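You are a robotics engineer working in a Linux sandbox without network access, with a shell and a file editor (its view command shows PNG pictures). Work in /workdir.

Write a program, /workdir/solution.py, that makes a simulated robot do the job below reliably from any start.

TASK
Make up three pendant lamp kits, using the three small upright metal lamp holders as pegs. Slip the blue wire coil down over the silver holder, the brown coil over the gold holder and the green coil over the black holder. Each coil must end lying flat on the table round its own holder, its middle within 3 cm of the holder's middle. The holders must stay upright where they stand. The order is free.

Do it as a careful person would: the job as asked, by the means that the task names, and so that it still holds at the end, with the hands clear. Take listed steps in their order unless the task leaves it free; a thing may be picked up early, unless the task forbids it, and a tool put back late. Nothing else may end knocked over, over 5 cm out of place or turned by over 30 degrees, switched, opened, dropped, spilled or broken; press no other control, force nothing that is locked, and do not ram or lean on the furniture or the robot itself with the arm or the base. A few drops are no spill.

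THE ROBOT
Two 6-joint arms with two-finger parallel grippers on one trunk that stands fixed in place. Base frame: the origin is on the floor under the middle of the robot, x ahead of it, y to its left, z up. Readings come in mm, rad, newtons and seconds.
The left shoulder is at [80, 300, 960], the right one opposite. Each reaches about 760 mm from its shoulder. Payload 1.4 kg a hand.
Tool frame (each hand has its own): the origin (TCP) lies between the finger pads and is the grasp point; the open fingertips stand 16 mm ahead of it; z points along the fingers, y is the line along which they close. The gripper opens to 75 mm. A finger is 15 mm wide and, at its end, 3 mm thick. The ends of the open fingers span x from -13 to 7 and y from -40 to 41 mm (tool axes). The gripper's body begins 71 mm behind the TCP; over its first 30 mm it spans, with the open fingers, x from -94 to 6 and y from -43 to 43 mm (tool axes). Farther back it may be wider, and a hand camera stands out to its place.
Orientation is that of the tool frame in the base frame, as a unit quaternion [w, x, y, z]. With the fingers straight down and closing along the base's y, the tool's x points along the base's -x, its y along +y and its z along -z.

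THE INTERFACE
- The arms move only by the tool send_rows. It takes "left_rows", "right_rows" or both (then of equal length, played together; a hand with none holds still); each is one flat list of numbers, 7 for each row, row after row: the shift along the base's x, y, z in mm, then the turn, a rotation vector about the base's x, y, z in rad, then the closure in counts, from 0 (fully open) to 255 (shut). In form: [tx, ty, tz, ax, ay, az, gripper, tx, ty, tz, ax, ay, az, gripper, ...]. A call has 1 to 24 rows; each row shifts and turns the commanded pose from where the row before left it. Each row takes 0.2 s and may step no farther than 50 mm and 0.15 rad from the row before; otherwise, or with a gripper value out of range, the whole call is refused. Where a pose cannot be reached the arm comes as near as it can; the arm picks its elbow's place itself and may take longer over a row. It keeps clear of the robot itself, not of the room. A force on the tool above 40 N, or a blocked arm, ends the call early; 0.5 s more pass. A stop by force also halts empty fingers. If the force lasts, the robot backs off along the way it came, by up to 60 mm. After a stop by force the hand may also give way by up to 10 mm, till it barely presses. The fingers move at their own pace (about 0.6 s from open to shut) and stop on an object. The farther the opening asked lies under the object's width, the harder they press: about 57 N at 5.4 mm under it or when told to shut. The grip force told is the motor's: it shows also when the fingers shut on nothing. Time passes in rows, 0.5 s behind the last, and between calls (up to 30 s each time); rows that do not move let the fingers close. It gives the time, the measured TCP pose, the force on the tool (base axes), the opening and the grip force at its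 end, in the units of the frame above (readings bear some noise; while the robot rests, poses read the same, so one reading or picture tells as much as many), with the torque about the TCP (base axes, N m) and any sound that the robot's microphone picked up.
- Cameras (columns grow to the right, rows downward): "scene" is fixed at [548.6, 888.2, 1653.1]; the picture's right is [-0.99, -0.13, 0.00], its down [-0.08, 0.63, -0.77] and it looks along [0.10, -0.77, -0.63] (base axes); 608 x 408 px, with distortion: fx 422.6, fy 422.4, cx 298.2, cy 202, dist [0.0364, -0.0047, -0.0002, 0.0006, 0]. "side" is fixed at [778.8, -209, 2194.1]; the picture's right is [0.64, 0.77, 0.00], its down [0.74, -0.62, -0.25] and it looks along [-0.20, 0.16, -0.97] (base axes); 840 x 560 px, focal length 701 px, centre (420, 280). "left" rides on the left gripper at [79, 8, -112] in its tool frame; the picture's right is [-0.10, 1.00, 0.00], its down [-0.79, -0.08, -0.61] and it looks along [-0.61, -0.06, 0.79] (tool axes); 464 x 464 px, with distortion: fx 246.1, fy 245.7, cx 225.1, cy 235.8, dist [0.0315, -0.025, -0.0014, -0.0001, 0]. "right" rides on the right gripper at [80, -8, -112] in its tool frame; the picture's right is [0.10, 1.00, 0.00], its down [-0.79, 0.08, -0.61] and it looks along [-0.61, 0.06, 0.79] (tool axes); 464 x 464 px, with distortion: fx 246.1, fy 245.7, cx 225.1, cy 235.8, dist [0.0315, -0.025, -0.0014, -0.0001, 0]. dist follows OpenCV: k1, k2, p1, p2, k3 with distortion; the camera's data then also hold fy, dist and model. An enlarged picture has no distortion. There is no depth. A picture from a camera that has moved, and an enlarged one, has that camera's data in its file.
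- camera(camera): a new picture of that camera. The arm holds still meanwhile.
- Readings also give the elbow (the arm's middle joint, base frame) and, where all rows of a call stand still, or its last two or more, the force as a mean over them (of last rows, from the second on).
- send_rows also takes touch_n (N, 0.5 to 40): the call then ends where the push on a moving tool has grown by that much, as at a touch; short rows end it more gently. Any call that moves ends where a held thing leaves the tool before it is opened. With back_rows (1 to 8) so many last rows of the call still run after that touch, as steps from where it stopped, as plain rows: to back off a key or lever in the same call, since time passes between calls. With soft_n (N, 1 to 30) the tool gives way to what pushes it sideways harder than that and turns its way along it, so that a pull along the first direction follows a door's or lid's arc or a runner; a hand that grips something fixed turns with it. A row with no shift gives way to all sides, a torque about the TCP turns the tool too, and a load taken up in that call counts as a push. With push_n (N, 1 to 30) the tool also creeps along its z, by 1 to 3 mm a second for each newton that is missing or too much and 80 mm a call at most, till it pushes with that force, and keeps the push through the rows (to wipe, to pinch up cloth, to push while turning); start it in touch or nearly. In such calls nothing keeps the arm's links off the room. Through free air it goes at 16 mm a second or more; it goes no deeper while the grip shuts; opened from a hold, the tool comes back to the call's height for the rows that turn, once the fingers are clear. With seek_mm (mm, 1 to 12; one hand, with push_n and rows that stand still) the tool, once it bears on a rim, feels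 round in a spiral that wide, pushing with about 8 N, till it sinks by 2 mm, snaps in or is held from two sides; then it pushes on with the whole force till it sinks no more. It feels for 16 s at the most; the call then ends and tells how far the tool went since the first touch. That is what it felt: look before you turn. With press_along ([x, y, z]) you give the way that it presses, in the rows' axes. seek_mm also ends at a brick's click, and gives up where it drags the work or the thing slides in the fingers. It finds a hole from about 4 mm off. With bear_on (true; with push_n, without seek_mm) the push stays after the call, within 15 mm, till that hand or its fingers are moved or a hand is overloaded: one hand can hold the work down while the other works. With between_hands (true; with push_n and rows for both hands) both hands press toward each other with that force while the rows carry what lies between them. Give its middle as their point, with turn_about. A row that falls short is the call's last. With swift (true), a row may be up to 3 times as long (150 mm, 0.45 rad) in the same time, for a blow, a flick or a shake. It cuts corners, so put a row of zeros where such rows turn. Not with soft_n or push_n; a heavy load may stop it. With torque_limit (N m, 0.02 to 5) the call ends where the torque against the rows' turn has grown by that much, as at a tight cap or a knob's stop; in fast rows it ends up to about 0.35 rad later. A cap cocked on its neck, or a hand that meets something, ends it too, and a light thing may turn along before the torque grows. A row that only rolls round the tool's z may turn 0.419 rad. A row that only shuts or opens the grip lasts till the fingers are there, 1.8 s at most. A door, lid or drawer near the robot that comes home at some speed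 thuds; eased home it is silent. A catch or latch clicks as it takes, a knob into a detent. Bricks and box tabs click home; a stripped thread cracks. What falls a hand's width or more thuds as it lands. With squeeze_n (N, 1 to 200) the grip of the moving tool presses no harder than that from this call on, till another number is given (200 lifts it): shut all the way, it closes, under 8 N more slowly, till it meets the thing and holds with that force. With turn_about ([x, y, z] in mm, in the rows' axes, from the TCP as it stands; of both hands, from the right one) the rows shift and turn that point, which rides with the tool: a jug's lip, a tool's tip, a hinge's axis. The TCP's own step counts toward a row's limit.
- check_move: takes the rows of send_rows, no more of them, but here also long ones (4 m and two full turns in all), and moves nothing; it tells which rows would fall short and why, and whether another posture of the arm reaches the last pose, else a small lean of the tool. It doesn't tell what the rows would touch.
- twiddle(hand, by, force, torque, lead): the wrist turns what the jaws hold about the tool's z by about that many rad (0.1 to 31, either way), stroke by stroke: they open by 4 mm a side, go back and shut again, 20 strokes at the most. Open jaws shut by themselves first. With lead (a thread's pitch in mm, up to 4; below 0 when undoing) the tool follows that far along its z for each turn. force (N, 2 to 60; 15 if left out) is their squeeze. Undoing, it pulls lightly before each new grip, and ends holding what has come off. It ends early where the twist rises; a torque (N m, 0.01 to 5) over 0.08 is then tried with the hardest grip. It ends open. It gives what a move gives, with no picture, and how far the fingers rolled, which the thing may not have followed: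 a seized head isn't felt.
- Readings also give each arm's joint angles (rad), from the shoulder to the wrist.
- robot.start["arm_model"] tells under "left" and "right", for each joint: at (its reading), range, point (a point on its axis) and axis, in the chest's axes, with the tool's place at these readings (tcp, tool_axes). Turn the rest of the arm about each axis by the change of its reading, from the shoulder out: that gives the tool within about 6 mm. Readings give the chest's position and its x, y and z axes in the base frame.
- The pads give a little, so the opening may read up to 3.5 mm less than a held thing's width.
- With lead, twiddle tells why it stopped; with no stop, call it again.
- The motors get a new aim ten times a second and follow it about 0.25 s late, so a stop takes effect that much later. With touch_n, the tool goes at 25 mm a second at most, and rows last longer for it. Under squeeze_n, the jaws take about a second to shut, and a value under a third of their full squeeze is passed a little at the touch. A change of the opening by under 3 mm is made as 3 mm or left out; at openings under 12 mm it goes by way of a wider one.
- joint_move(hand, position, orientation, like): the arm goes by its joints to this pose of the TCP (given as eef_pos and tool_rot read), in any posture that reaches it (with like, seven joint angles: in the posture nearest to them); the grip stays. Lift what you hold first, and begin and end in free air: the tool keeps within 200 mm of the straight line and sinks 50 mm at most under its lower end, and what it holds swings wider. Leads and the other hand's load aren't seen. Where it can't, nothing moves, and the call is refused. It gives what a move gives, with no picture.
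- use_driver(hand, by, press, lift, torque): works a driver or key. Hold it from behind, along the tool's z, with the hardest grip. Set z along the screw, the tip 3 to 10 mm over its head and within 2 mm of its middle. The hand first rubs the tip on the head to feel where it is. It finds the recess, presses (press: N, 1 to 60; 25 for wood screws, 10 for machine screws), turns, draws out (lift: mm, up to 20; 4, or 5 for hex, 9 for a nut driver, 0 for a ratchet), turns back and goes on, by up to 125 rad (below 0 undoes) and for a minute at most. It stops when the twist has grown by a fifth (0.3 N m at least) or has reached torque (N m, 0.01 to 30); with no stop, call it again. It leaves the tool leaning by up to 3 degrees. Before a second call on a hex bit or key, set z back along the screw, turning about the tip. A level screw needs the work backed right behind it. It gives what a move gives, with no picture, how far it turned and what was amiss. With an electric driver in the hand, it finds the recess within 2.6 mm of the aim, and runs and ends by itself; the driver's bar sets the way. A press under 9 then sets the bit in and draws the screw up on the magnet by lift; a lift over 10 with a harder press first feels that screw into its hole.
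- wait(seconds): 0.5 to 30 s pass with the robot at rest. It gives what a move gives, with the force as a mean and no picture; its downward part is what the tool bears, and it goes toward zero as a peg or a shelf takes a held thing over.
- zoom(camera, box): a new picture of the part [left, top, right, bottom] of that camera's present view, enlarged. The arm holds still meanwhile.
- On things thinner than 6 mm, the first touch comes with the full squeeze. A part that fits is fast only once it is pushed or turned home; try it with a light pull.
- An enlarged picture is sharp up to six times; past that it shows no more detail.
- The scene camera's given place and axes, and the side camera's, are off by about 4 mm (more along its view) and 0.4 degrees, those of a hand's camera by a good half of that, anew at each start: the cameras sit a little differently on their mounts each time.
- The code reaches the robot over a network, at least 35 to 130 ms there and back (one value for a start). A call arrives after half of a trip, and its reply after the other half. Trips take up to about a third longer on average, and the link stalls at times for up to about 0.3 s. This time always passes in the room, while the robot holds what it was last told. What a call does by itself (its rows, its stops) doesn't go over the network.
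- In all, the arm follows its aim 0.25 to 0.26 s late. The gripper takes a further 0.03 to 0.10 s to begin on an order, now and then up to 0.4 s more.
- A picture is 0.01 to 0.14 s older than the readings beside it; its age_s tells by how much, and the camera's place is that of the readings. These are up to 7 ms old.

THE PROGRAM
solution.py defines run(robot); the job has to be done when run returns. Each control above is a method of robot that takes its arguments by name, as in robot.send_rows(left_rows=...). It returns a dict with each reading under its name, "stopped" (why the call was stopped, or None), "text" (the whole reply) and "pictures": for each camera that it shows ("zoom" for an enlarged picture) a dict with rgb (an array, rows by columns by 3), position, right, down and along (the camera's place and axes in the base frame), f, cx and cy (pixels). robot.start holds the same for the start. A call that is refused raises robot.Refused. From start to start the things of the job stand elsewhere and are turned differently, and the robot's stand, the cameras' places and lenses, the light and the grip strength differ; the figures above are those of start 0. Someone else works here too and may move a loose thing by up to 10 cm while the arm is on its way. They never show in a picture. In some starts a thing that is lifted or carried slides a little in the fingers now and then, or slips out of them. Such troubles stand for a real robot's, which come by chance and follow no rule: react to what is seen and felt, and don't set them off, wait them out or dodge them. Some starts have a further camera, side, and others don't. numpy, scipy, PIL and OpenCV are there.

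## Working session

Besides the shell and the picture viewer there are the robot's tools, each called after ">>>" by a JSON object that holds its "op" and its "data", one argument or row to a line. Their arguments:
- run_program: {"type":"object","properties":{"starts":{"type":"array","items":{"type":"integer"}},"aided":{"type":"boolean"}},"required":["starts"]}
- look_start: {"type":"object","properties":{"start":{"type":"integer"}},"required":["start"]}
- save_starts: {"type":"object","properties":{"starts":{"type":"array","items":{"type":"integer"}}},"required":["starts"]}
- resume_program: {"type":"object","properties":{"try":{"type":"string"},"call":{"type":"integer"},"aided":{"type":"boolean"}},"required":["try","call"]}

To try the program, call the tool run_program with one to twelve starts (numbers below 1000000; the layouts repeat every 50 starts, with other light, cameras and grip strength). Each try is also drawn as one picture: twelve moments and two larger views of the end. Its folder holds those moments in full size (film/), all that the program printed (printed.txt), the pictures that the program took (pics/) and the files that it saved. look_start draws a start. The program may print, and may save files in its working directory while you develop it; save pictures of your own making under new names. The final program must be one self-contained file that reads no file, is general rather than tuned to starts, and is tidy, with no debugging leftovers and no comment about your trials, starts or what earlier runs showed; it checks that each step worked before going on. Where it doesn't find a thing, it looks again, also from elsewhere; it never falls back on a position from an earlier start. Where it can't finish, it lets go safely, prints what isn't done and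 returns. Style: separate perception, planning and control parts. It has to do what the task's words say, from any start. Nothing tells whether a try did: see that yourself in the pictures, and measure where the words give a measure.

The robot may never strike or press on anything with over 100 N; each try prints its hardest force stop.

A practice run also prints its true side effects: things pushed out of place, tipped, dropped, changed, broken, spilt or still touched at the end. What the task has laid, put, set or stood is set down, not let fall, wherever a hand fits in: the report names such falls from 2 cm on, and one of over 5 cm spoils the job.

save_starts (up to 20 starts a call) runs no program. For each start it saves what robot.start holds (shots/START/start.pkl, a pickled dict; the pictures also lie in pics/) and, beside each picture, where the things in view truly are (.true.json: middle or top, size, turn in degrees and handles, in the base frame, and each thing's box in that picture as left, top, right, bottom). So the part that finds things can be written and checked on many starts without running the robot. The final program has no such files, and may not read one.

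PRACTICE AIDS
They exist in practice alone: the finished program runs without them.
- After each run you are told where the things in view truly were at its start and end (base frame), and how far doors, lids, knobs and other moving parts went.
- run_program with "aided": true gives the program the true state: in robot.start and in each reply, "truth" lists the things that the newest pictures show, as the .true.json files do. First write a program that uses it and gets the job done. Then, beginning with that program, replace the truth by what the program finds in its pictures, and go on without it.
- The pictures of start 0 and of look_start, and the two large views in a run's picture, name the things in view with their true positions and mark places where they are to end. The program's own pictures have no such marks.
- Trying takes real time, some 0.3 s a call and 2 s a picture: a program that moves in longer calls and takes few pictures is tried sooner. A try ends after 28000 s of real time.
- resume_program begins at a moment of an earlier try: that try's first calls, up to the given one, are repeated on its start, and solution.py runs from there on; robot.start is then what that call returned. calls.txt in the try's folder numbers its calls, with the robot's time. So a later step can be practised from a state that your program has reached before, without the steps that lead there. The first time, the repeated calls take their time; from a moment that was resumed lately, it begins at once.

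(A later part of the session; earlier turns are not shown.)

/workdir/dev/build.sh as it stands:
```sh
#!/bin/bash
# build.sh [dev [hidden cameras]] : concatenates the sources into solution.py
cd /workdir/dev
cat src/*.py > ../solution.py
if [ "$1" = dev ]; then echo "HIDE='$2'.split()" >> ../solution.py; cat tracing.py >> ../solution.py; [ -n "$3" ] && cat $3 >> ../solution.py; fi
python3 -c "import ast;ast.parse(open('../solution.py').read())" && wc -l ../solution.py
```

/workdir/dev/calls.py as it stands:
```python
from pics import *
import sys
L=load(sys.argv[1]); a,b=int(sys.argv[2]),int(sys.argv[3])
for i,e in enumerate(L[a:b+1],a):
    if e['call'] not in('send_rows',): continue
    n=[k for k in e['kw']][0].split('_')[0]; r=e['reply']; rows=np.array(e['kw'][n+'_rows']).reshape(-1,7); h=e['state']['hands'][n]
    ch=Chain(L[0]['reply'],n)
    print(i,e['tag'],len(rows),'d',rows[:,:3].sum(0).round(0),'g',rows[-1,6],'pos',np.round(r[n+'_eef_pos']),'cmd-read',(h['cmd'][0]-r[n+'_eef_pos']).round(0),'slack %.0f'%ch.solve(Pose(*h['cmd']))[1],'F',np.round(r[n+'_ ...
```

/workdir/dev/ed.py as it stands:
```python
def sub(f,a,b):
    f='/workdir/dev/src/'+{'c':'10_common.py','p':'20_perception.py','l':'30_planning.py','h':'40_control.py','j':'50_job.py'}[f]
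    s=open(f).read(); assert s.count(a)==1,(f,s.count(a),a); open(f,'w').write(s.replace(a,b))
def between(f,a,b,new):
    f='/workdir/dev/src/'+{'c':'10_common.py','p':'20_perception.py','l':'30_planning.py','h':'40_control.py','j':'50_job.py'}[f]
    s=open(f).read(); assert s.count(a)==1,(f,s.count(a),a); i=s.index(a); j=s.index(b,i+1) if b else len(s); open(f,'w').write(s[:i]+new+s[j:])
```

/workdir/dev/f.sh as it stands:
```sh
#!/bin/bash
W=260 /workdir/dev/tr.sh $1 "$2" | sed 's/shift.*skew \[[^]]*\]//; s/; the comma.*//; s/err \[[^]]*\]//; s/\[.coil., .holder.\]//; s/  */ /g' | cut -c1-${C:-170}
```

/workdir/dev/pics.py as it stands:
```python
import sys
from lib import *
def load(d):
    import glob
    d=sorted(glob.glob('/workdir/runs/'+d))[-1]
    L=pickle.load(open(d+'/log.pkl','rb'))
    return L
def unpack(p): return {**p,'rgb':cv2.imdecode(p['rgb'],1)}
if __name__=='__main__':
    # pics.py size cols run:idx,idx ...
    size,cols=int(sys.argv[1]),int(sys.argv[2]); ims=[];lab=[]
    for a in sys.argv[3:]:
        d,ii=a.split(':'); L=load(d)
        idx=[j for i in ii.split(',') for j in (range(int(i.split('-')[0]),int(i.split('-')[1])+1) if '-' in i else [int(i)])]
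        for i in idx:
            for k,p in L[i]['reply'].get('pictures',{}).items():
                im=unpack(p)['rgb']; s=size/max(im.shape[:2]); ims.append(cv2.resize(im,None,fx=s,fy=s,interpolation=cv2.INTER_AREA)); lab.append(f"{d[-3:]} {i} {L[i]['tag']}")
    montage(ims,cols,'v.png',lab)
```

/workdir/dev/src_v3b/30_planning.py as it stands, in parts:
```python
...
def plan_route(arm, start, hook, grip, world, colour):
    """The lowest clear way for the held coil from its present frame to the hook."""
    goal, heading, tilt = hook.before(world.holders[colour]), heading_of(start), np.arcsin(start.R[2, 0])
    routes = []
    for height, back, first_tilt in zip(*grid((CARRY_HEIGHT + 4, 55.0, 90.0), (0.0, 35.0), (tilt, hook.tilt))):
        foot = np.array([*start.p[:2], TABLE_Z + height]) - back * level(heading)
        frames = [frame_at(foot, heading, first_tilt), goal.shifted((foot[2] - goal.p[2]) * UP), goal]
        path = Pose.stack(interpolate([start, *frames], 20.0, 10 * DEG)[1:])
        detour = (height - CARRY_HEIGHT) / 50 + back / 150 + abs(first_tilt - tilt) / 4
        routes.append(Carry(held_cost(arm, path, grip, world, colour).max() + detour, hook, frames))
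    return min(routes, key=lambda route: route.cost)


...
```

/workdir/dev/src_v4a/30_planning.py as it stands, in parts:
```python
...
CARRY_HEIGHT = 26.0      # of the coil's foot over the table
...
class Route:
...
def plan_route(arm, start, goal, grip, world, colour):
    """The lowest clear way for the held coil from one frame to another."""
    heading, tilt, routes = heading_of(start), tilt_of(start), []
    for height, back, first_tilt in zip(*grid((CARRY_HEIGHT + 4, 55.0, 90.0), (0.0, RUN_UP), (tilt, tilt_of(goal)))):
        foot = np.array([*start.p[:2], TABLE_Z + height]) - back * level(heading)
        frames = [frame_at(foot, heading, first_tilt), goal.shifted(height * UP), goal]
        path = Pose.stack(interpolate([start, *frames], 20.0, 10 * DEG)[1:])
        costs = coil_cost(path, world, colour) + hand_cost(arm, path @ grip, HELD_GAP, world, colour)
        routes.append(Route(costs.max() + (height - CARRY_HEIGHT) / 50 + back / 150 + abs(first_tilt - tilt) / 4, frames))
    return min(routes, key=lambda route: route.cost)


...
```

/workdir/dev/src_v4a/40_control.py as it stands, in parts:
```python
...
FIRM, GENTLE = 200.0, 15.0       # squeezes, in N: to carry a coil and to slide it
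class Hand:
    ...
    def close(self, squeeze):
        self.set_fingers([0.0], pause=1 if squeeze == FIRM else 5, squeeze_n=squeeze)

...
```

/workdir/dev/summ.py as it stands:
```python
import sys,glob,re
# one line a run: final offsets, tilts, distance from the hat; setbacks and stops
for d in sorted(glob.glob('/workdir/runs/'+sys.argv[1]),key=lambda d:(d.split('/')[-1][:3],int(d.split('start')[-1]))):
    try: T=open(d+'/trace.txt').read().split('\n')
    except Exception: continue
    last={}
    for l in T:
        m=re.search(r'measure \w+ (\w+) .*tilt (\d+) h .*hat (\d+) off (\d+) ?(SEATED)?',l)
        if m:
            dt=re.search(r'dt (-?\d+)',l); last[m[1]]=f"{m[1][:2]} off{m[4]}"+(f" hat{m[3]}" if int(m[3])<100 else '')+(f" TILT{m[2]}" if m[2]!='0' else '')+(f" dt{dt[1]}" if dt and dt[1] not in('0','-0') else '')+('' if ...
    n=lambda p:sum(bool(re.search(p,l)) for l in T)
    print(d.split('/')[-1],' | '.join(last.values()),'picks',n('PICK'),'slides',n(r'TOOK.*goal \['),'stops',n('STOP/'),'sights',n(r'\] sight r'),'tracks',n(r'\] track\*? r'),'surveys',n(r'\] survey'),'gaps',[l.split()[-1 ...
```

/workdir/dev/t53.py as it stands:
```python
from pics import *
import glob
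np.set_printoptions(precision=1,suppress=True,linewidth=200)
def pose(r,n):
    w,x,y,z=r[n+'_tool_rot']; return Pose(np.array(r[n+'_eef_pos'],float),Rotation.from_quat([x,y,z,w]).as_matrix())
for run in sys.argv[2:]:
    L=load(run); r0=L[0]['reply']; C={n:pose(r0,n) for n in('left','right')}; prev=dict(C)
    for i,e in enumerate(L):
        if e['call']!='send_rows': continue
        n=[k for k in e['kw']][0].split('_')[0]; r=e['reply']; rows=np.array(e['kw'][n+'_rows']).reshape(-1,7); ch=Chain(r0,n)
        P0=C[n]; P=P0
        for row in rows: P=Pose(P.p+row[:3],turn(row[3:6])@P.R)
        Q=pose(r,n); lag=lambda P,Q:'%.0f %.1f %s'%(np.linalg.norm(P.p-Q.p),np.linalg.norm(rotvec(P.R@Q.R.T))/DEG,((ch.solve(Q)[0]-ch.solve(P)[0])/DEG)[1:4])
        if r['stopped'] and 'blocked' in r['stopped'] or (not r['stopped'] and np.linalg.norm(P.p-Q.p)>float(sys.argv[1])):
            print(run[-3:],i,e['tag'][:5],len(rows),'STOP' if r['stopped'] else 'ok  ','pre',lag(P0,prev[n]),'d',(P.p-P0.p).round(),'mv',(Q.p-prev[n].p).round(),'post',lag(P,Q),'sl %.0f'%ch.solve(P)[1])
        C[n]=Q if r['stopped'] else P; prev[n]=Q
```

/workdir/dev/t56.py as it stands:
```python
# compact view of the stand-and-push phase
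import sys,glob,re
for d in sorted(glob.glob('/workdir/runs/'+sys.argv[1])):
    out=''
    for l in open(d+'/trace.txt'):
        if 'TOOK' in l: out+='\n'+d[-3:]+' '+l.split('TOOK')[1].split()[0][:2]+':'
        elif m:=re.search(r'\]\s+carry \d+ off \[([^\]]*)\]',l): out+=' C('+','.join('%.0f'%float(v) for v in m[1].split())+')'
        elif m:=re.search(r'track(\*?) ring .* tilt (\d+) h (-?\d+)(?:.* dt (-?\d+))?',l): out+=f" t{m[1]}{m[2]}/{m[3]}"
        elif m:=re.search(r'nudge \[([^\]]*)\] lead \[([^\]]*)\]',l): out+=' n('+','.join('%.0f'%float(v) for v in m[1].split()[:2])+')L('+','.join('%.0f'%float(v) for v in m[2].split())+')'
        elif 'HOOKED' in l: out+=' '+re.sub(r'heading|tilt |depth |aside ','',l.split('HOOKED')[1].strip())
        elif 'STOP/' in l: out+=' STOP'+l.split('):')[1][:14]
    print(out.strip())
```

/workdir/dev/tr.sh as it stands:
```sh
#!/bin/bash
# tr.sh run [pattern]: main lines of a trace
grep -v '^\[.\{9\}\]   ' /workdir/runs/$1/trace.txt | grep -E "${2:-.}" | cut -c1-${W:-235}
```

```bash
cd /workdir/dev; python3 summ.py '044*' | cut -c1-140; python3 t56.py '044*' | sed 's/L([^)]*)//g; s/True  //; s/C([^)]*)/C/g' | awk 'length>85 || /False/' | cut -c1-230; grep -n -B14 -A8 "STOP/" ../runs/044_start661/trace.txt | grep -v "  fit\|  holder" | cut -c1-200
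```

```text
044_start651 bl off5 | br off1 | gr off8 hat92 picks 3 slides 0 stops 0 sights 5 tracks 12 surveys 1 gaps ['21.9', '21.9', '21.9']  cpu 175
044_start652 bl off6 | br off11 | gr off5 hat74 picks 5 slides 0 stops 2 sights 5 tracks 14 surveys 1 gaps ['22.1', '22.1', '22.1', '22.1', 
044_start653 bl off7 | br off6 | gr off7 picks 3 slides 0 stops 0 sights 3 tracks 15 surveys 1 gaps ['22.9', '22.9', '21.8']  cpu 140
044_start654 bl off10 | br off8 | gr off8 picks 4 slides 0 stops 1 sights 4 tracks 12 surveys 1 gaps ['23.2', '22.0', '22.0', '22.0']  cpu 1
044_start655 bl off9 | br off13 | gr off2 hat79 picks 3 slides 0 stops 0 sights 3 tracks 13 surveys 1 gaps ['22.0', '22.0', '22.4']  cpu 153
044_start656 bl off2 | br off12 | gr off13 hat77 picks 5 slides 0 stops 2 sights 5 tracks 11 surveys 1 gaps ['22.0', '22.0', '22.0', '22.0',
044_start657 bl off5 | br off9 | gr off20 hat79 picks 4 slides 1 stops 0 sights 4 tracks 15 surveys 1 gaps ['21.9', '21.9', '21.9', '34.5'] 
044_start658 bl off9 | br off7 | gr off4 picks 3 slides 0 stops 0 sights 3 tracks 12 surveys 1 gaps ['22.9', '22.0', '22.0']  cpu 136
044_start659 bl off12 | br off15 | gr off13 hat75 picks 3 slides 0 stops 0 sights 4 tracks 12 surveys 1 gaps ['22.0', '22.0', '22.0']  cpu 1
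044_start660 bl off6 | br off15 | gr off14 hat94 picks 4 slides 0 stops 0 sights 4 tracks 14 surveys 1 gaps ['22.1', '22.1', '22.1', '22.1']
044_start661 bl off3 | br off5 | gr off8 picks 4 slides 0 stops 1 sights 6 tracks 15 surveys 1 gaps ['38.2', '22.1', '23.8', '22.1']  cpu 20
044_start662 bl off4 | br off6 | gr off10 picks 3 slides 0 stops 0 sights 3 tracks 13 surveys 1 gaps ['23.9', '22.0', '22.0']  cpu 158
653 gr: t1/22 C t*40/2 n(42,9) t*39/2 n(8,9) t*39/2 n(1,6) t*39/2 n(1,6) t*39/1 10 40 72 0 room 16
660 gr: t1/22 C t*39/2 n(40,9) t*39/1 n(8,8) t*38/1 n(0,6) t*38/1 n(-1,5) t*38/1 13 40 72 0 room 16
661 bl: t1/18 C t*40/1 n(41,-4) t*40/1 n(8,-6) t*39/1 -3 40 72 0 room 15 STOP the force on 
661 br: t1/21 C t*38/1 t*40/1 n(45,10) t*40/1 n(10,6) t*40/1 n(5,4) t*39/1 9 40 72 0 room 14
662 br: t0/26 C t*39/0 n(43,-6) t*39/0 n(7,-5) t*39/0 n(2,-5) t*39/1 -6 40 72 0 room 15
164-[129 285.1] track* ring [587.3 275.3 940.2] tilt 40 h 1 err [12.3 -1.7  1.2] dt 1 holder [617.  267.4] RELERR [0.3 1. ] shift [13.9 -9.1  0.2] skew [ 2.7  1.1 -0.1] grip [14.9 -8.3 18.7] 0.03 gap 
165-[130 289.6] nudge [ 7.8 -5.8  0. ] lead [14.  -6.2 10.6]
172-[133 289.6] track* ring [594.3 272.8 940.1] tilt 39 h 1 err [12.3 -2.2  1.1] dt 0 holder [617.  267.4] RELERR [0.2 0.5] shift [13.9 -9.7  0.3] skew [2.8 1.  0.1] grip [15.1 -8.2 18.2] 0.03 gap 23.
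173-[133 289.6] HOOKED True heading -3 tilt 40 depth 72 aside 0 room 15
174-[134 294.1]     release 1 off [-0.1  1.   4.4] lag [ 0.1 -0.6 -0.4  1.1  0.1 -0.2] trim [0. 0. 0. 0. 0. 0.]
175:[136 296.8] STOP/SOUND stopped in row 5 (left hand): the force on the tool passed its limit at 40 N (the readings are from after the stop); the commanded pose is now the measured one []
176-[138 304.8]     park 7 off [ -0.8  -1.1 -10.4] lag [-0.3  1.   0.5 -0.3  0.5 -0.4] trim [0. 0. 0. 0. 0. 0.]
177-[140 312.6]     transit 27 off [ 1.   0.3 -1. ] lag [-0.2  0.5 -0.1 -0.   0.2 -0.2] trim [0. 0. 0. 0. 0. 0.]
```

```bash
cd /workdir/dev; awk -F'[][ ]+' '$2>=16 && $2<=48' ../runs/044_start661/trace.txt | grep -v "holder [0-9]\|measure" | sed 's/  */ /g' | cut -c1-210 | head -40; python3 calls.py 044_start661 134 138 | cut -c1-200; grep -h -B3 "slid down" ../runs/044_start6{52,60}/trace.txt | grep -v " holder [0-9]" | cut -c1-260
```

```text
[ 16 12.1] fit [195, 206] sup 1.00 mis 27 [-2. -6. 0.3] 0.0
[ 18 12.1] fit [230, 171] sup 1.00 mis 23 [-2. -5.8 0.1] 0.0
[ 18 12.1] PICK green right cost 0.8 heading -0 side 1 lean 0 cant 0 goal None
[ 20 45.9] transit 20 off [-2.1 -1.7 1.2] lag [-0.3 -0.3 0.1 0.3 -0. -0.4] trim [0. 0. 0. 0. 0. 0.]
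[ 21 45.9] fit [235] sup 0.83 mis 6 [1.1 0.7 0. ] 3.6
[ 23 45.9] fit [211, 177] sup 1.00 mis 26 [-1.4 -5.2 -0.3] 0.0
[ 23 45.9] sight ring [ 482.5 -281.9 894.5] tilt 0 h 0 err [15.5 -6.9 -0.5] dt 0 holder [ 692.4 -248.5] RELERR [-0.9 0.7] tie 112 shift [ 22.7 -26.4 -2.3] skew [3.4 1.1 0. ]
[ 24 57.9] straddle 2 off [ 0.4 -0.1 -0.9] lag [-0.2 0.6 -0.4 0.3 0.3 -0.6] trim [0. 0. 0. 0. 0. 0.]
[ 25 60.2] straddle 6 off [ 0.9 -0.6 4.5] lag [-0.1 -0.4 -0.5 0.5 0.1 -0.5] trim [0. 0. 0. 0. 0. 0.]
[ 26 61.6] straddle 1 off [ 0. -0.3 0.5] lag [-0.1 -0.4 0.4 -0.5 0.1 -0.1] trim [ 0.1 0.3 0.4 -0.4 -0.1 0.4]
[ 27 61.6] fit [245] sup 0.88 mis 10 [ 1.9 -0.4 -2.1] 0.7
[ 28 63.8] straddle 2 off [-0.3 0.1 2.1] lag [-0.1 -0.4 0. 0.2 0.2 0.2] trim [ 0.1 0.3 0.4 -0.4 -0.1 0.4]
[ 29 69.6] TOOK green right cost 0.8 heading -0 side 1 lean 0 cant 0 goal None gap 38.2
[ 30 72.0] lift 6 off [ 1.4 -0.6 -3.4] lag [-0.1 0.6 0. -0.5 0. -0.1] trim [0. 0. 0. 0. 0. 0.]
[ 31 72.0] fit [207] sup 0.83 mis 11 [-4.7 -0.8 -0.6] 2.1
[ 31 72.0] fit [207] sup 0.83 mis 12 [-4.1 -1.7 12.2] 2.3
[ 31 72.0] fit [207] sup 0.79 mis 14 [-3.4 -2.6 24.7] 2.7
[ 33 72.0] fit [209, 155] sup 0.88 mis 33 [-2.1 2.2 0.2] 0.3
[ 33 72.0] track ring [ 477.2 -281.1 916.5] tilt 2 h 19 err [15.2 -6.1 -0.5] dt 1 holder [ 692.3 -248.2] RELERR [-1.2 1.1] shift [ 19.9 -25.2 0. ] skew [ 3.7 1.3 -0. ] grip [16.1 9.4 18.7] -0.03 gap 22.1 sl 141
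[ 35 81.9] carry 24 off [ 0.7 -2.6 4.2] lag [-0.2 -0.3 -0.7 1.1 -0.2 0. ] trim [0. 0. 0. 0. 0. 0.]
[ 36 81.9] fit [215] sup 0.88 mis 14 [ 1.9 0.2 -2. ] 2.2
[ 36 81.9] fit [215] sup 0.88 mis 14 [-6. -0.9 8.6] 2.0
[ 36 81.9] fit [215] sup 0.88 mis 16 [-13.9 -2. 19.2] 1.7
[ 38 81.9] fit [205, 231] sup 0.88 mis 30 [-2.3 2.8 0.4] 0.1
[ 38 81.9] track* ring [ 626.3 -253.5 938. ] tilt 38 h 0 err [15.3 -5.5 1. ] dt 0 holder [ 690.8 -247.2] RELERR [0.5 0.8] shift [ 17.4 -22.8 -1.7] skew [3.8 1.3 0. ] grip [15.7 9.5 19.4] -0.0 gap 22.1 sl 159
[ 39 87.2] nudge [40.3 3.9 0. ] lead [11.2 4. 9.7]
[ 40 87.2] fit [216] sup 0.88 mis 15 [-0.5 0.4 0.6] 0.5
[ 40 87.2] fit [216] sup 0.88 mis 16 [-8.7 -0.9 11.1] 0.3
[ 40 87.2] fit [216] sup 0.88 mis 18 [-16.9 -2. 21.7] 0.2
[ 42 87.2] fit [228, 217] sup 0.92 mis 31 [ 0.9 -2.7 -0.1] 0.6
[ 42 87.2] track* ring [ 664.7 -252.2 937.6] tilt 39 h -1 err [15.7 -7.2 0.6] dt 1 holder [ 692.3 -249.7] RELERR [-0.6 1.5] shift [ 16.7 -24.3 -5. ] skew [ 3.6 0.7 -0.1] grip [15.7 9.1 18.1] 0.01 gap 22.1 sl 12
[ 43 91.5] nudge [6.7 0.5 0. ] lead [11.3 3.4 9.7]
[ 44 91.5] fit [213] sup 0.88 mis 13 [ 0. -0.2 -0.2] 0.3
[ 44 91.5] fit [213] sup 0.88 mis 14 [-8.3 -1.2 10.3] 0.4
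[ 44 91.5] fit [213] sup 0.88 mis 15 [-16.7 -2.2 20.9] 0.5
[ 46 91.5] fit [228, 223] sup 0.92 mis 33 [ 0.1 0.1 -0.6] 0.5
[ 46 91.5] track* ring [ 671.4 -251.1 937.9] tilt 39 h -0 err [15.4 -7.1 0.9] dt 1 holder [ 692.8 -249.2] RELERR [-1.5 1.1] shift [ 17.8 -25.7 -3.6] skew [3.9 1. 0.1] grip [15.9 9.3 18.6] 0.0 gap 22.1 sl 115
[ 46 91.5] HOOKED True heading 5 tilt 40 depth 72 aside 0 room 16
[ 47 96.2] release 1 off [-0.1 -0.7 4.4] lag [-0.1 -0.4 -0.5 0.9 0. 0. ] trim [0. 0. 0. 0. 0. 0.]
134 release 5 d [-14.   6. -16.] g 255.0 pos [532. 270. 908.] cmd-read [ 0. -1. -4.] slack 197 F [-1.  1.  3.] gap 23.8 
135 release 3 d [0. 0. 0.] g 184.0 pos [532. 269. 908.] cmd-read [ 0. -1. -4.] slack 197 F [-2.  0.  3.] gap 24.0 
136 release 24 d [0. 0. 0.] g 100.0 pos [536. 269. 914.] cmd-read [ -4.  -1. -10.] slack 197 F [-0.  1.  1.] gap 29.7 stopped in row 5 (left hand): the force on the tool passed its limit at 40 N (the 
137 release 21 d [0. 0. 0.] g 100.0 pos [536. 269. 916.] cmd-read [ 0.  0. -2.] slack 194 F [-3. -0.  1.] gap 45.6 
138 park 10 d [-27.   2.  71.] g 100.0 pos [508. 270. 975.] cmd-read [ 1.  1. 11.] slack 182 F [ 1. -1. -1.] gap 45.6 
[150 312.9] track ring [ 480.1 -262.8  895. ] tilt 1 h -0 err [ 1.1 -5.8  0. ] dt 1 holder [ 627.5 -386. ] RELERR [-0.4  1.2] shift [18.7  4.   2.3] skew [-1.6  4.6 -0. ] grip [16.1  3.3 48.9] 0.01 gap 21.6 sl 115
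[150 312.9] deliver SETBACK it slid down in the fingers
--
[ 34  71.2] track ring [428.8 234.3 894.7] tilt 0 h -0 err [ 8.8  1.3 -1.3] dt 0 holder [593.  321.9] RELERR [-0.2 -1.7] shift [16.7 -3.7 -4.1] skew [ 2.4  2.  -0. ] grip [17.1  4.8 41.1] 0.01 gap 21.6 sl 153
[ 34  71.2] deliver SETBACK it slid down in the fingers
```

```bash
cd /workdir/dev; python3 - <<'E'
from ed import *
sub('h','pause=1 if squeeze == FIRM else 5, squeeze_n=squeeze','pause=5, squeeze_n=squeeze')
E
./build.sh dev
```

```text
1793 ../solution.py
```

>>> {"op": "run_program", "data": {
  "starts": [663,664,665,666,667,668,669,700,707,708,713,719],
  "aided": true
}}

```text
start 663: the program ran to its end; ended at 358 s after 163 calls; force stops 0; side effects: none; picture: runs/045_start663/film.png
truly, at the start (base frame, mm): wire coil middle [469.0, 215.0, 895.0], turned -80.0 degrees; store table top [630.0, -150.0, 880.0], turned -90.0 degrees; wire coil middle [398.0, -111.0, 895.0], turned -89.0 degrees; wire coil middle [448.0, -418.0, 895.0], turned 164.0 degrees; lamp holder middle [571.0, 74.0, 911.0], turned -180.0 degrees; lamp holder middle [727.0, -374.0, 911.0], turned -180.0 degrees
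truly, at the end (base frame, mm): wire coil middle [578.0, 75.0, 895.0], turned -65.0 degrees; store table top [630.0, -150.0, 880.0], turned -90.0 degrees; wire coil middle [763.0, -94.0, 895.0], turned -89.0 degrees; wire coil middle [733.0, -361.0, 895.0], turned 174.0 degrees

start 664: the program ran to its end; ended at 388 s after 183 calls; force stops 0; side effects: none; picture: runs/045_start664/film.png
truly, at the start (base frame, mm): wire coil middle [465.0, 257.0, 895.0], turned 96.0 degrees; store table top [630.0, -50.0, 880.0], turned -90.0 degrees; wire coil middle [497.0, -28.0, 895.0], turned 88.0 degrees; wire coil middle [485.0, -256.0, 895.0], turned 158.0 degrees; lamp holder middle [741.0, -203.0, 911.0], turned -180.0 degrees
truly, at the end (base frame, mm): wire coil middle [764.0, 188.0, 895.0], turned 51.0 degrees; store table top [630.0, -50.0, 880.0], turned -90.0 degrees; wire coil middle [705.0, 21.0, 895.0], turned 63.0 degrees; wire coil middle [745.0, -204.0, 895.0], turned 165.0 degrees
A setback with the blue coil: it slid down in the fingers.

start 665: the program ran to its end; ended at 307 s after 149 calls; force stops 0; side effects: none; picture: runs/045_start665/film.png
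truly, at the start (base frame, mm): wire coil middle [437.0, 231.0, 895.0], turned 147.0 degrees; store table top [630.0, -50.0, 880.0], turned -90.0 degrees; wire coil middle [463.0, -42.0, 895.0], turned 138.0 degrees; wire coil middle [468.0, -299.0, 895.0], turned -84.0 degrees; lamp holder middle [640.0, 227.0, 911.0], turned -180.0 degrees; lamp holder middle [679.0, -212.0, 911.0], turned -180.0 degrees
truly, at the end (base frame, mm): wire coil middle [644.0, 228.0, 895.0], turned 152.0 degrees; wire coil middle [688.0, 3.0, 895.0], turned 100.0 degrees; wire coil middle [686.0, -217.0, 895.0], turned -97.0 degrees; lamp holder middle [640.0, 227.0, 911.0], turned -180.0 degrees

start 666: the program ran to its end; ended at 341 s after 162 calls; force stops 0; side effects: none; picture: runs/045_start666/film.png
truly, at the start (base frame, mm): wire coil middle [548.0, 166.0, 895.0], turned -93.0 degrees; store table top [630.0, -50.0, 880.0], turned -90.0 degrees; wire coil middle [470.0, -32.0, 895.0], turned 103.0 degrees; wire coil middle [430.0, -220.0, 895.0], turned -180.0 degrees; lamp holder middle [538.0, -340.0, 911.0], turned -180.0 degrees; lamp holder middle [672.0, 295.0, 911.0], turned -180.0 degrees
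truly, at the end (base frame, mm): wire coil middle [676.0, 293.0, 895.0], turned -104.0 degrees; store table top [630.0, -50.0, 880.0], turned -90.0 degrees; wire coil middle [651.0, 3.0, 895.0], turned 122.0 degrees; wire coil middle [545.0, -343.0, 895.0], turned -173.0 degrees; lamp holder middle [538.0, -340.0, 911.0], turned -180.0 degrees; lamp holder middle [672.0, 295.0, 911.0], turned -180.0 degrees

start 667: the program ran to its end; ended at 351 s after 175 calls; force stops 0; side effects: none; picture: runs/045_start667/film.png
truly, at the start (base frame, mm): wire coil middle [529.0, 136.0, 895.0], turned 3.0 degrees; store table top [680.0, -100.0, 880.0], turned -90.0 degrees; wire coil middle [465.0, -66.0, 895.0], turned 73.0 degrees; wire coil middle [463.0, -310.0, 895.0], turned 56.0 degrees; lamp holder middle [609.0, -403.0, 911.0], turned -180.0 degrees; lamp holder middle [709.0, 317.0, 911.0], turned -180.0 degrees; lamp holder middle [656.0, -66.0, 911.0], turned -180.0 degrees
truly, at the end (base frame, mm): wire coil middle [714.0, 316.0, 895.0], turned -12.0 degrees; store table top [680.0, -100.0, 880.0], turned -90.0 degrees; wire coil middle [661.0, -62.0, 895.0], turned 84.0 degrees; wire coil middle [618.0, -401.0, 895.0], turned 88.0 degrees; lamp holder middle [609.0, -403.0, 911.0], turned -180.0 degrees
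A setback with the green coil: stopped in row 6 (right hand): the held thing left the tool; the commanded pose is now the measured one.

start 668: the program ran to its end; ended at 328 s after 144 calls; force stops 0; side effects: none; picture: runs/045_start668/film.png
truly, at the start (base frame, mm): wire coil middle [504.0, 265.0, 895.0], turned -95.0 degrees; store table top [680.0, -100.0, 880.0], turned -90.0 degrees; wire coil middle [476.0, 11.0, 895.0], turned 175.0 degrees; wire coil middle [477.0, -371.0, 895.0], turned -31.0 degrees; lamp holder middle [652.0, -379.0, 911.0], turned -180.0 degrees; lamp holder middle [689.0, 139.0, 911.0], turned -180.0 degrees
truly, at the end (base frame, mm): wire coil middle [692.0, 141.0, 895.0], turned -92.0 degrees; store table top [680.0, -100.0, 880.0], turned -90.0 degrees; wire coil middle [823.0, -95.0, 895.0], turned -151.0 degrees; wire coil middle [655.0, -380.0, 895.0], turned -31.0 degrees; lamp holder middle [652.0, -379.0, 911.0], turned -180.0 degrees

start 669: the program ran to its end; ended at 308 s after 145 calls; force stops 0; side effects: none; picture: runs/045_start669/film.png
truly, at the start (base frame, mm): wire coil middle [441.0, 153.0, 895.0], turned 85.0 degrees; store table top [680.0, -100.0, 880.0], turned -90.0 degrees; wire coil middle [459.0, -63.0, 895.0], turned 24.0 degrees; wire coil middle [512.0, -273.0, 895.0], turned 168.0 degrees; lamp holder middle [592.0, 270.0, 911.0], turned -180.0 degrees; lamp holder middle [649.0, -372.0, 911.0], turned -180.0 degrees
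truly, at the end (base frame, mm): wire coil middle [602.0, 274.0, 895.0], turned 103.0 degrees; store table top [680.0, -100.0, 880.0], turned -90.0 degrees; wire coil middle [827.0, -125.0, 895.0], turned 33.0 degrees; wire coil middle [652.0, -375.0, 895.0], turned -178.0 degrees; lamp holder middle [592.0, 270.0, 911.0], turned -180.0 degrees; lamp holder middle [649.0, -372.0, 911.0], turned -180.0 degrees

start 700: the program ran to its end; ended at 331 s after 146 calls; force stops 0; side effects: none; picture: runs/045_start700/film.png
truly, at the start (base frame, mm): wire coil middle [559.0, 102.0, 895.0], turned 177.0 degrees; store table top [680.0, -100.0, 880.0], turned -90.0 degrees; wire coil middle [487.0, -95.0, 895.0], turned -98.0 degrees; wire coil middle [507.0, -322.0, 895.0], turned 107.0 degrees; lamp holder middle [643.0, -334.0, 911.0], turned -180.0 degrees; lamp holder middle [613.0, -76.0, 911.0], turned -180.0 degrees; lamp holder middle [698.0, 96.0, 911.0], turned -180.0 degrees
truly, at the end (base frame, mm): wire coil middle [704.0, 97.0, 895.0], turned 157.0 degrees; store table top [680.0, -100.0, 880.0], turned -90.0 degrees; wire coil middle [627.0, -74.0, 895.0], turned -121.0 degrees; wire coil middle [649.0, -337.0, 895.0], turned 79.0 degrees; lamp holder middle [643.0, -334.0, 911.0], turned -180.0 degrees

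start 707: the program ran to its end; ended at 400 s after 197 calls; force stops 0; side effects: none; picture: runs/045_start707/film.png
truly, at the start (base frame, mm): wire coil middle [466.0, 340.0, 895.0], turned -166.0 degrees; store table top [630.0, -50.0, 880.0], turned -90.0 degrees; wire coil middle [455.0, 98.0, 895.0], turned -118.0 degrees; wire coil middle [496.0, -303.0, 895.0], turned 96.0 degrees
truly, at the end (base frame, mm): wire coil middle [752.0, 263.0, 895.0], turned -161.0 degrees; store table top [630.0, -50.0, 880.0], turned -90.0 degrees; wire coil middle [738.0, 40.0, 895.0], turned -137.0 degrees; wire coil middle [765.0, -250.0, 895.0], turned 83.0 degrees

start 708: the program ran to its end; ended at 307 s after 145 calls; force stops 0; side effects: none; picture: runs/045_start708/film.png
truly, at the start (base frame, mm): wire coil middle [540.0, 209.0, 895.0], turned 177.0 degrees; store table top [680.0, -50.0, 880.0], turned -90.0 degrees; wire coil middle [543.0, -26.0, 895.0], turned 0.0 degrees; wire coil middle [474.0, -243.0, 895.0], turned 53.0 degrees; lamp holder middle [710.0, -246.0, 911.0], turned -180.0 degrees; lamp holder middle [713.0, 242.0, 911.0], turned -180.0 degrees
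truly, at the end (base frame, mm): wire coil middle [730.0, 238.0, 895.0], turned 158.0 degrees; store table top [680.0, -50.0, 880.0], turned -90.0 degrees; wire coil middle [785.0, -38.0, 895.0], turned 14.0 degrees; wire coil middle [721.0, -243.0, 895.0], turned 63.0 degrees

start 713: the program ran to its end; ended at 318 s after 144 calls; force stops 0; side effects: none; picture: runs/045_start713/film.png
truly, at the start (base frame, mm): wire coil middle [469.0, 215.0, 895.0], turned -80.0 degrees; store table top [630.0, -150.0, 880.0], turned -90.0 degrees; wire coil middle [398.0, -111.0, 895.0], turned -89.0 degrees; wire coil middle [448.0, -418.0, 895.0], turned 164.0 degrees; lamp holder middle [571.0, 74.0, 911.0], turned -180.0 degrees; lamp holder middle [727.0, -374.0, 911.0], turned -180.0 degrees
truly, at the end (base frame, mm): wire coil middle [577.0, 69.0, 895.0], turned -86.0 degrees; store table top [630.0, -150.0, 880.0], turned -90.0 degrees; wire coil middle [769.0, -97.0, 895.0], turned -88.0 degrees; wire coil middle [733.0, -363.0, 895.0], turned 173.0 degrees

start 719: the program ran to its end; ended at 369 s after 166 calls; force stops 0; side effects: none; picture: runs/045_start719/film.png
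truly, at the start (base frame, mm): wire coil middle [441.0, 153.0, 895.0], turned 85.0 degrees; store table top [680.0, -100.0, 880.0], turned -90.0 degrees; wire coil middle [459.0, -63.0, 895.0], turned 24.0 degrees; wire coil middle [512.0, -273.0, 895.0], turned 168.0 degrees; lamp holder middle [592.0, 270.0, 911.0], turned -180.0 degrees; lamp holder middle [649.0, -372.0, 911.0], turned -180.0 degrees
truly, at the end (base frame, mm): wire coil middle [597.0, 277.0, 895.0], turned 75.0 degrees; store table top [680.0, -100.0, 880.0], turned -90.0 degrees; wire coil middle [821.0, -123.0, 895.0], turned 61.0 degrees; wire coil middle [657.0, -373.0, 895.0], turned -176.0 degrees; lamp holder middle [592.0, 270.0, 911.0], turned -180.0 degrees; lamp holder middle [649.0, -372.0, 911.0], turned -180.0 degrees
```

```bash
cd /workdir/dev; cp -r src src_v4b; python3 summ.py '045*' | sed 's/ gaps.*cpu/ cpu/' | cut -c1-140; python3 t56.py '045*' | sed 's/L([^)]*)//g; s/True  //; s/C([^)]*)/C/g' | awk 'length>85 || /False/' | cut -c1-230; C=150 ./f.sh 045_start707 'green' | tail -9; for r in 045_start*; do :; done; python3 t53.py 52 $(cd ../runs; ls -d 04[45]_*) | cut -c1-140
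```

```text
045_start663 bl off7 | br off2 | gr off14 hat75 picks 3 slides 0 stops 0 sights 5 tracks 12 surveys 1 cpu 167
045_start664 bl off7 | br off8 | gr off5 picks 4 slides 0 stops 0 sights 5 tracks 14 surveys 1 cpu 180
045_start665 bl off5 | br off13 | gr off9 picks 3 slides 0 stops 0 sights 3 tracks 13 surveys 1 cpu 146
045_start666 bl off5 | br off10 | gr off8 picks 3 slides 0 stops 0 sights 6 tracks 12 surveys 1 cpu 162
045_start667 bl off5 | br off6 | gr off9 picks 4 slides 0 stops 1 sights 4 tracks 13 surveys 1 cpu 151
045_start668 bl off3 | br off11 | gr off4 picks 3 slides 0 stops 0 sights 3 tracks 12 surveys 1 cpu 155
045_start669 bl off11 | br off12 | gr off7 picks 3 slides 0 stops 0 sights 3 tracks 12 surveys 1 cpu 141
045_start700 bl off6 | br off14 | gr off8 picks 3 slides 0 stops 0 sights 3 tracks 12 surveys 1 cpu 155
045_start707 bl off7 | br off12 | gr off19 hat77 picks 4 slides 1 stops 0 sights 4 tracks 19 surveys 1 cpu 173
045_start708 bl off18 | br off6 | gr off11 picks 3 slides 0 stops 0 sights 3 tracks 12 surveys 1 cpu 150
045_start713 bl off8 | br off8 | gr off13 hat70 picks 3 slides 0 stops 0 sights 3 tracks 12 surveys 1 cpu 155
045_start719 bl off8 | br off4 | gr off8 picks 3 slides 0 stops 0 sights 5 tracks 12 surveys 1 cpu 177
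664 br: t1/22 C t*39/1 n(32,30) t*37/0 n(4,15) t*37/0 n(-2,6) t*37/1 42 40 72 0 room 16
665 br: t1/25 C t*39/1 n(41,26) t*37/0 n(6,11) t*37/0 n(-4,6) t*37/1 34 40 72 0 room 16
707 gr: n(-0,-0) t*1/1 n(-9,2) t*1/0 n(-7,4) t*1/0 n(-2,4) t*1/0 n(-1,4) t*1/0 n(-0,4) t*1/1 n(0,4) t*1/0
[ 18 12.6] measure scene green ring [ 502.4 -300.5 894.5] tilt 0 h 0 dt 0 holder [ 772.4 -266.6] tie 96 hat 220 off 272 
[ 60 110.4] measure scene green ring [ 502.4 -300.3 894.5] tilt 0 h 0 dt 0 holder [ 772.7 -266.7] tie 96 hat 220 off 272 
[103 207.4] measure scene green ring [ 502.3 -300.3 894.5] tilt 0 h 0 dt 0 holder [ 773. -266.7] RELERR [0.3 1.4] tie 96 hat 220 off 273 
[103 207.4] PICK green right cost 3.7 heading 29 side 1 lean 8 cant 0 goal None
[115 250.7] TOOK green right cost 3.7 heading 29 side 1 lean 8 cant 0 goal None gap 22.0
[144 296.7] measure scene green ring [ 780.7 -249.6 898.4] tilt 3 h 0 dt 1 holder [ 773.1 -266.5] RELERR [-0.4 -0.1] tie 86 hat 74 off 19 
[144 296.7] PICK green right cost 6.9 heading -34 side -1 lean 48 cant 30 goal [ 0. 21. 18.4]
[157 341.4] TOOK green right cost 6.9 heading -34 side -1 lean 48 cant 30 goal [ 0. 21. 18.4] gap 33.1
[197 388.6] measure scene green ring [ 770.6 -247.7 894.5] tilt 0 h 0 dt 0 holder [ 772.7 -266.7] RELERR [-0.1 1. ] tie 82 hat 77 off 19 SEATED
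651 143 carry 11 ok   pre 48 7.4 [2.1 2.6 2.6] d [ 41. -72.  19.] mv [ 38. -68.  14.] post 54 9.0 [2.9 1.2 4.5] sl 72
719 141 carry 17 ok   pre 37 6.1 [2.1 1.8 2. ] d [138. -96.  31.] mv [132. -93.  14.] post 54 9.1 [2.6 1.1 5.2] sl 63
```

```bash
cd /workdir/dev; for r in ../runs/04[2-5]_*; do ls $r/pics 2>/dev/null | grep -q "side" && echo -n "S" || echo -n "-"; done; echo; ls ../runs/045_start707 ../runs/045_start707/pics | head -20; python3 - <<'E'
from pics import *
import glob
print([ (d[-3:], 'side' in load(d.split('/')[-1])[0]['reply']['pictures']) for d in sorted(glob.glob('../runs/04[45]_*'))])
E
awk 'length>120 {print FILENAME": "FNR": "length}' src/*.py; python3 -m pyflakes --version 2>&1 | head -1
```

```text
SSSSSSSSSSSSSSSSSSSSSSSSSSSSSSS
../runs/045_start707:
calls.txt
film
film.png
log.pkl
pics
printed.txt
solution.py
trace.txt

../runs/045_start707/pics:
000_left.json
000_left.png
000_right.json
000_right.png
000_scene.json
000_scene.png
000_side.json
000_side.png
009_zoom.json
[('651', True), ('652', True), ('653', True), ('654', True), ('655', True), ('656', True), ('657', True), ('658', True), ('659', True), ('660', True), ('661', True), ('662', True), ('663', True), ('664', True), ('665', True), ('666', True), ('667', True), ('668', True), ('669', True), ('700', True), ('707', True), ('708', True), ('713', True), ('719', True)]
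src/30_planning.py: 322: 122
python3.13: No module named pyflakes
```

View /workdir/runs/045_start707/film.png

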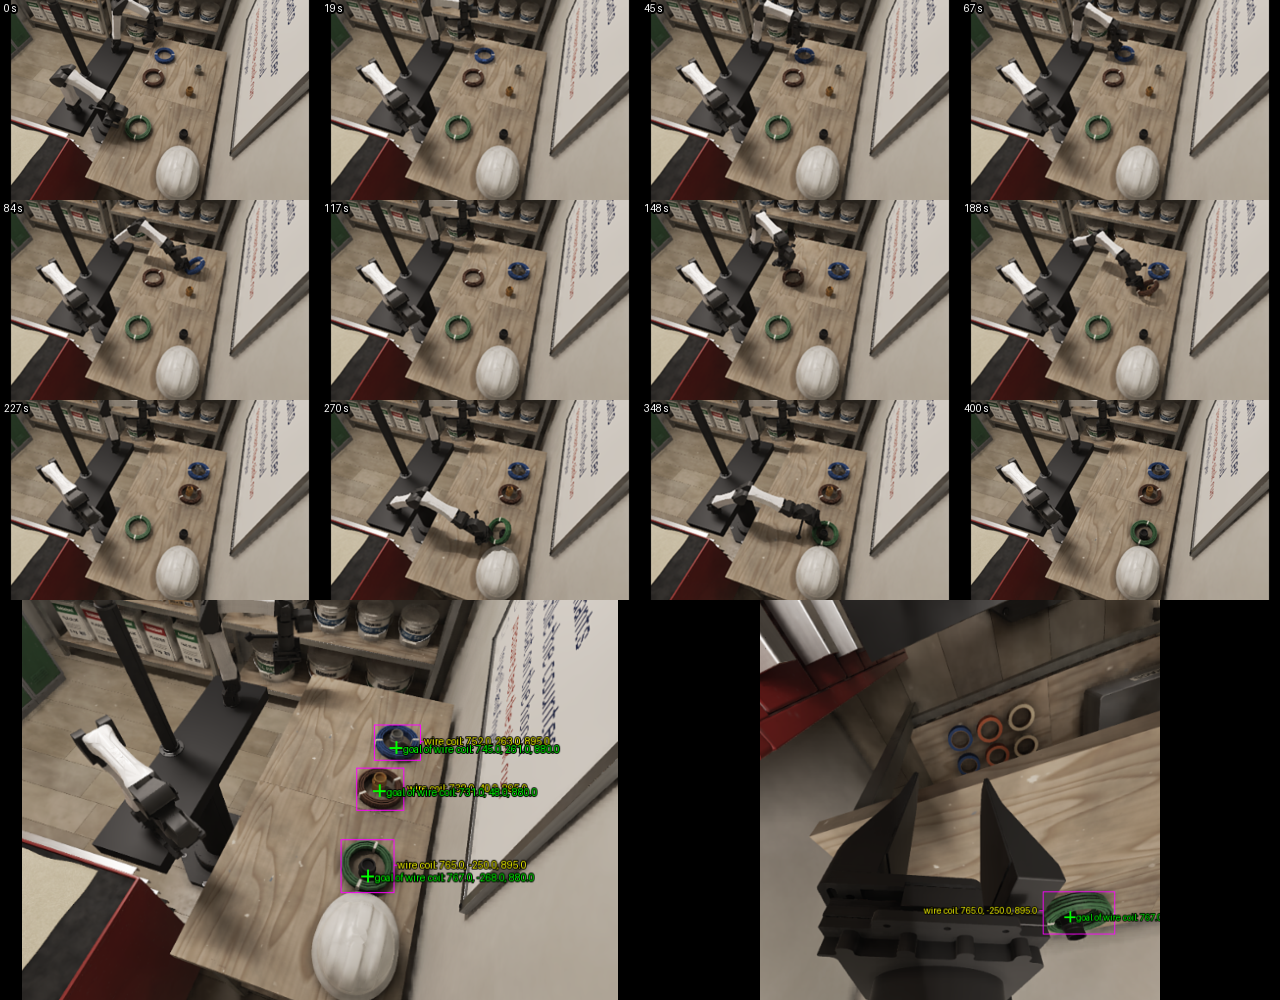

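```bash
cd /workdir/dev; python3 - <<'E'
from ed import *
sub('l','''        routes.append(Route(costs.max() + (height - CARRY_HEIGHT) / 50 + back / 150 + abs(first_tilt - tilt) / 4, frames))
''','''        detour = (height - CARRY_HEIGHT) / 50 + back / 150 + abs(first_tilt - tilt) / 4
        routes.append(Route(costs.max() + detour, frames))
''')
E
./build.sh dev side
```

```text
1794 ../solution.py
```

>>> {"op": "run_program", "data": {
  "starts": [752,757,758,763,769,759,750,756,768,764],
  "aided": true
}}

```text
start 752: the program ran to its end; ended at 234 s after 114 calls; force stops 0; side effects: none; picture: runs/046_start752/film.png
truly, at the start (base frame, mm): wire coil middle [464.0, 222.0, 895.0], turned -93.0 degrees; store table top [630.0, -50.0, 880.0], turned -90.0 degrees; wire coil middle [488.0, -32.0, 895.0], turned -167.0 degrees; wire coil middle [477.0, -256.0, 895.0], turned 73.0 degrees; lamp holder middle [626.0, -379.0, 911.0], turned -180.0 degrees; lamp holder middle [722.0, 321.0, 911.0], turned -180.0 degrees
truly, at the end (base frame, mm): wire coil middle [729.0, 314.0, 895.0], turned -103.0 degrees; store table top [630.0, -50.0, 880.0], turned -90.0 degrees; wire coil middle [741.0, 13.0, 895.0], turned 146.0 degrees; wire coil middle [616.0, -372.0, 895.0], turned 61.0 degrees; lamp holder middle [626.0, -379.0, 911.0], turned -180.0 degrees

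start 757: the program ran to its end; ended at 305 s after 149 calls; force stops 0; side effects: none; picture: runs/046_start757/film.png
truly, at the start (base frame, mm): wire coil middle [466.0, 340.0, 895.0], turned -166.0 degrees; store table top [630.0, -50.0, 880.0], turned -90.0 degrees; wire coil middle [455.0, 98.0, 895.0], turned -118.0 degrees; wire coil middle [496.0, -303.0, 895.0], turned 96.0 degrees
truly, at the end (base frame, mm): wire coil middle [750.0, 262.0, 895.0], turned -161.0 degrees; store table top [630.0, -50.0, 880.0], turned -90.0 degrees; wire coil middle [740.0, 36.0, 895.0], turned -128.0 degrees; wire coil middle [763.0, -246.0, 895.0], turned 77.0 degrees

start 758: the program ran to its end; ended at 225 s after 113 calls; force stops 0; side effects: none; picture: runs/046_start758/film.png
truly, at the start (base frame, mm): wire coil middle [540.0, 209.0, 895.0], turned 177.0 degrees; store table top [680.0, -50.0, 880.0], turned -90.0 degrees; wire coil middle [543.0, -26.0, 895.0], turned 0.0 degrees; wire coil middle [474.0, -243.0, 895.0], turned 53.0 degrees; lamp holder middle [710.0, -246.0, 911.0], turned -180.0 degrees; lamp holder middle [713.0, 242.0, 911.0], turned -180.0 degrees
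truly, at the end (base frame, mm): wire coil middle [718.0, 238.0, 895.0], turned 159.0 degrees; store table top [680.0, -50.0, 880.0], turned -90.0 degrees; wire coil middle [794.0, -37.0, 895.0], turned 16.0 degrees; wire coil middle [718.0, -246.0, 895.0], turned 61.0 degrees

start 763: the program ran to its end; ended at 241 s after 116 calls; force stops 0; side effects: none; picture: runs/046_start763/film.png
truly, at the start (base frame, mm): wire coil middle [469.0, 215.0, 895.0], turned -80.0 degrees; store table top [630.0, -150.0, 880.0], turned -90.0 degrees; wire coil middle [398.0, -111.0, 895.0], turned -89.0 degrees; wire coil middle [448.0, -418.0, 895.0], turned 164.0 degrees; lamp holder middle [571.0, 74.0, 911.0], turned -180.0 degrees; lamp holder middle [727.0, -374.0, 911.0], turned -180.0 degrees
truly, at the end (base frame, mm): wire coil middle [577.0, 75.0, 895.0], turned -64.0 degrees; store table top [630.0, -150.0, 880.0], turned -90.0 degrees; wire coil middle [768.0, -99.0, 895.0], turned -90.0 degrees; wire coil middle [731.0, -360.0, 895.0], turned 180.0 degrees

start 769: the program ran to its end; ended at 340 s after 162 calls; force stops 0; side effects: none; picture: runs/046_start769/film.png
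truly, at the start (base frame, mm): wire coil middle [441.0, 153.0, 895.0], turned 85.0 degrees; store table top [680.0, -100.0, 880.0], turned -90.0 degrees; wire coil middle [459.0, -63.0, 895.0], turned 24.0 degrees; wire coil middle [512.0, -273.0, 895.0], turned 168.0 degrees; lamp holder middle [592.0, 270.0, 911.0], turned -180.0 degrees; lamp holder middle [649.0, -372.0, 911.0], turned -180.0 degrees
truly, at the end (base frame, mm): wire coil middle [602.0, 270.0, 895.0], turned 77.0 degrees; store table top [680.0, -100.0, 880.0], turned -90.0 degrees; wire coil middle [814.0, -123.0, 895.0], turned 24.0 degrees; wire coil middle [658.0, -376.0, 895.0], turned 177.0 degrees; lamp holder middle [592.0, 270.0, 911.0], turned -180.0 degrees; lamp holder middle [649.0, -372.0, 911.0], turned -180.0 degrees
A setback with the blue coil: stopped in row 9 (left hand): the held thing left the tool; the commanded pose is now the measured one.
A setback with the brown coil: stopped in row 7 (right hand): the held thing left the tool; the commanded pose is now the measured one.

start 759: the program ran to its end; ended at 234 s after 110 calls; force stops 0; side effects: none; picture: runs/046_start759/film.png
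truly, at the start (base frame, mm): wire coil middle [415.0, 199.0, 895.0], turned 87.0 degrees; store table top [580.0, -50.0, 880.0], turned -90.0 degrees; wire coil middle [441.0, -15.0, 895.0], turned 21.0 degrees; wire coil middle [410.0, -240.0, 895.0], turned 82.0 degrees; lamp holder middle [678.0, 227.0, 911.0], turned -180.0 degrees; lamp holder middle [600.0, -11.0, 911.0], turned -180.0 degrees
truly, at the end (base frame, mm): wire coil middle [683.0, 227.0, 895.0], turned 99.0 degrees; store table top [580.0, -50.0, 880.0], turned -90.0 degrees; wire coil middle [604.0, -3.0, 895.0], turned 36.0 degrees; wire coil middle [637.0, -284.0, 895.0], turned 69.0 degrees; lamp holder middle [638.0, -292.0, 911.0], turned -180.0 degrees

start 750: the program ran to its end; ended at 282 s after 138 calls; force stops 0; side effects: none; picture: runs/046_start750/film.png
truly, at the start (base frame, mm): wire coil middle [559.0, 102.0, 895.0], turned 177.0 degrees; store table top [680.0, -100.0, 880.0], turned -90.0 degrees; wire coil middle [487.0, -95.0, 895.0], turned -98.0 degrees; wire coil middle [507.0, -322.0, 895.0], turned 107.0 degrees; lamp holder middle [643.0, -334.0, 911.0], turned -180.0 degrees; lamp holder middle [613.0, -76.0, 911.0], turned -180.0 degrees; lamp holder middle [698.0, 96.0, 911.0], turned -180.0 degrees
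truly, at the end (base frame, mm): wire coil middle [701.0, 94.0, 895.0], turned 157.0 degrees; store table top [680.0, -100.0, 880.0], turned -90.0 degrees; wire coil middle [619.0, -81.0, 895.0], turned -121.0 degrees; wire coil middle [649.0, -334.0, 895.0], turned 109.0 degrees; lamp holder middle [643.0, -334.0, 911.0], turned -180.0 degrees
A setback with the green coil: it slid down in the fingers.

start 756: the program ran to its end; ended at 256 s after 128 calls; force stops 0; side effects: none; picture: runs/046_start756/film.png
truly, at the start (base frame, mm): wire coil middle [479.0, 304.0, 895.0], turned -59.0 degrees; store table top [630.0, -50.0, 880.0], turned -90.0 degrees; wire coil middle [544.0, -50.0, 895.0], turned -163.0 degrees; wire coil middle [458.0, -296.0, 895.0], turned -85.0 degrees; lamp holder middle [690.0, 205.0, 911.0], turned -180.0 degrees
truly, at the end (base frame, mm): wire coil middle [691.0, 201.0, 895.0], turned -72.0 degrees; store table top [630.0, -50.0, 880.0], turned -90.0 degrees; wire coil middle [692.0, -12.0, 895.0], turned -149.0 degrees; wire coil middle [770.0, -249.0, 895.0], turned -102.0 degrees

start 768: the program ran to its end; ended at 262 s after 131 calls; force stops 0; side effects: none; picture: runs/046_start768/film.png
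truly, at the start (base frame, mm): wire coil middle [504.0, 265.0, 895.0], turned -95.0 degrees; store table top [680.0, -100.0, 880.0], turned -90.0 degrees; wire coil middle [476.0, 11.0, 895.0], turned 175.0 degrees; wire coil middle [477.0, -371.0, 895.0], turned -31.0 degrees; lamp holder middle [652.0, -379.0, 911.0], turned -180.0 degrees; lamp holder middle [689.0, 139.0, 911.0], turned -180.0 degrees
truly, at the end (base frame, mm): wire coil middle [693.0, 137.0, 895.0], turned -93.0 degrees; store table top [680.0, -100.0, 880.0], turned -90.0 degrees; wire coil middle [812.0, -99.0, 895.0], turned 116.0 degrees; wire coil middle [655.0, -383.0, 895.0], turned -42.0 degrees; lamp holder middle [652.0, -379.0, 911.0], turned -180.0 degrees

start 764: the program ran to its end; ended at 272 s after 133 calls; force stops 0; side effects: none; picture: runs/046_start764/film.png
truly, at the start (base frame, mm): wire coil middle [465.0, 257.0, 895.0], turned 96.0 degrees; store table top [630.0, -50.0, 880.0], turned -90.0 degrees; wire coil middle [497.0, -28.0, 895.0], turned 88.0 degrees; wire coil middle [485.0, -256.0, 895.0], turned 158.0 degrees; lamp holder middle [741.0, -203.0, 911.0], turned -180.0 degrees
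truly, at the end (base frame, mm): wire coil middle [771.0, 188.0, 895.0], turned 99.0 degrees; store table top [630.0, -50.0, 880.0], turned -90.0 degrees; wire coil middle [706.0, 21.0, 895.0], turned 64.0 degrees; wire coil middle [753.0, -202.0, 895.0], turned 165.0 degrees
```

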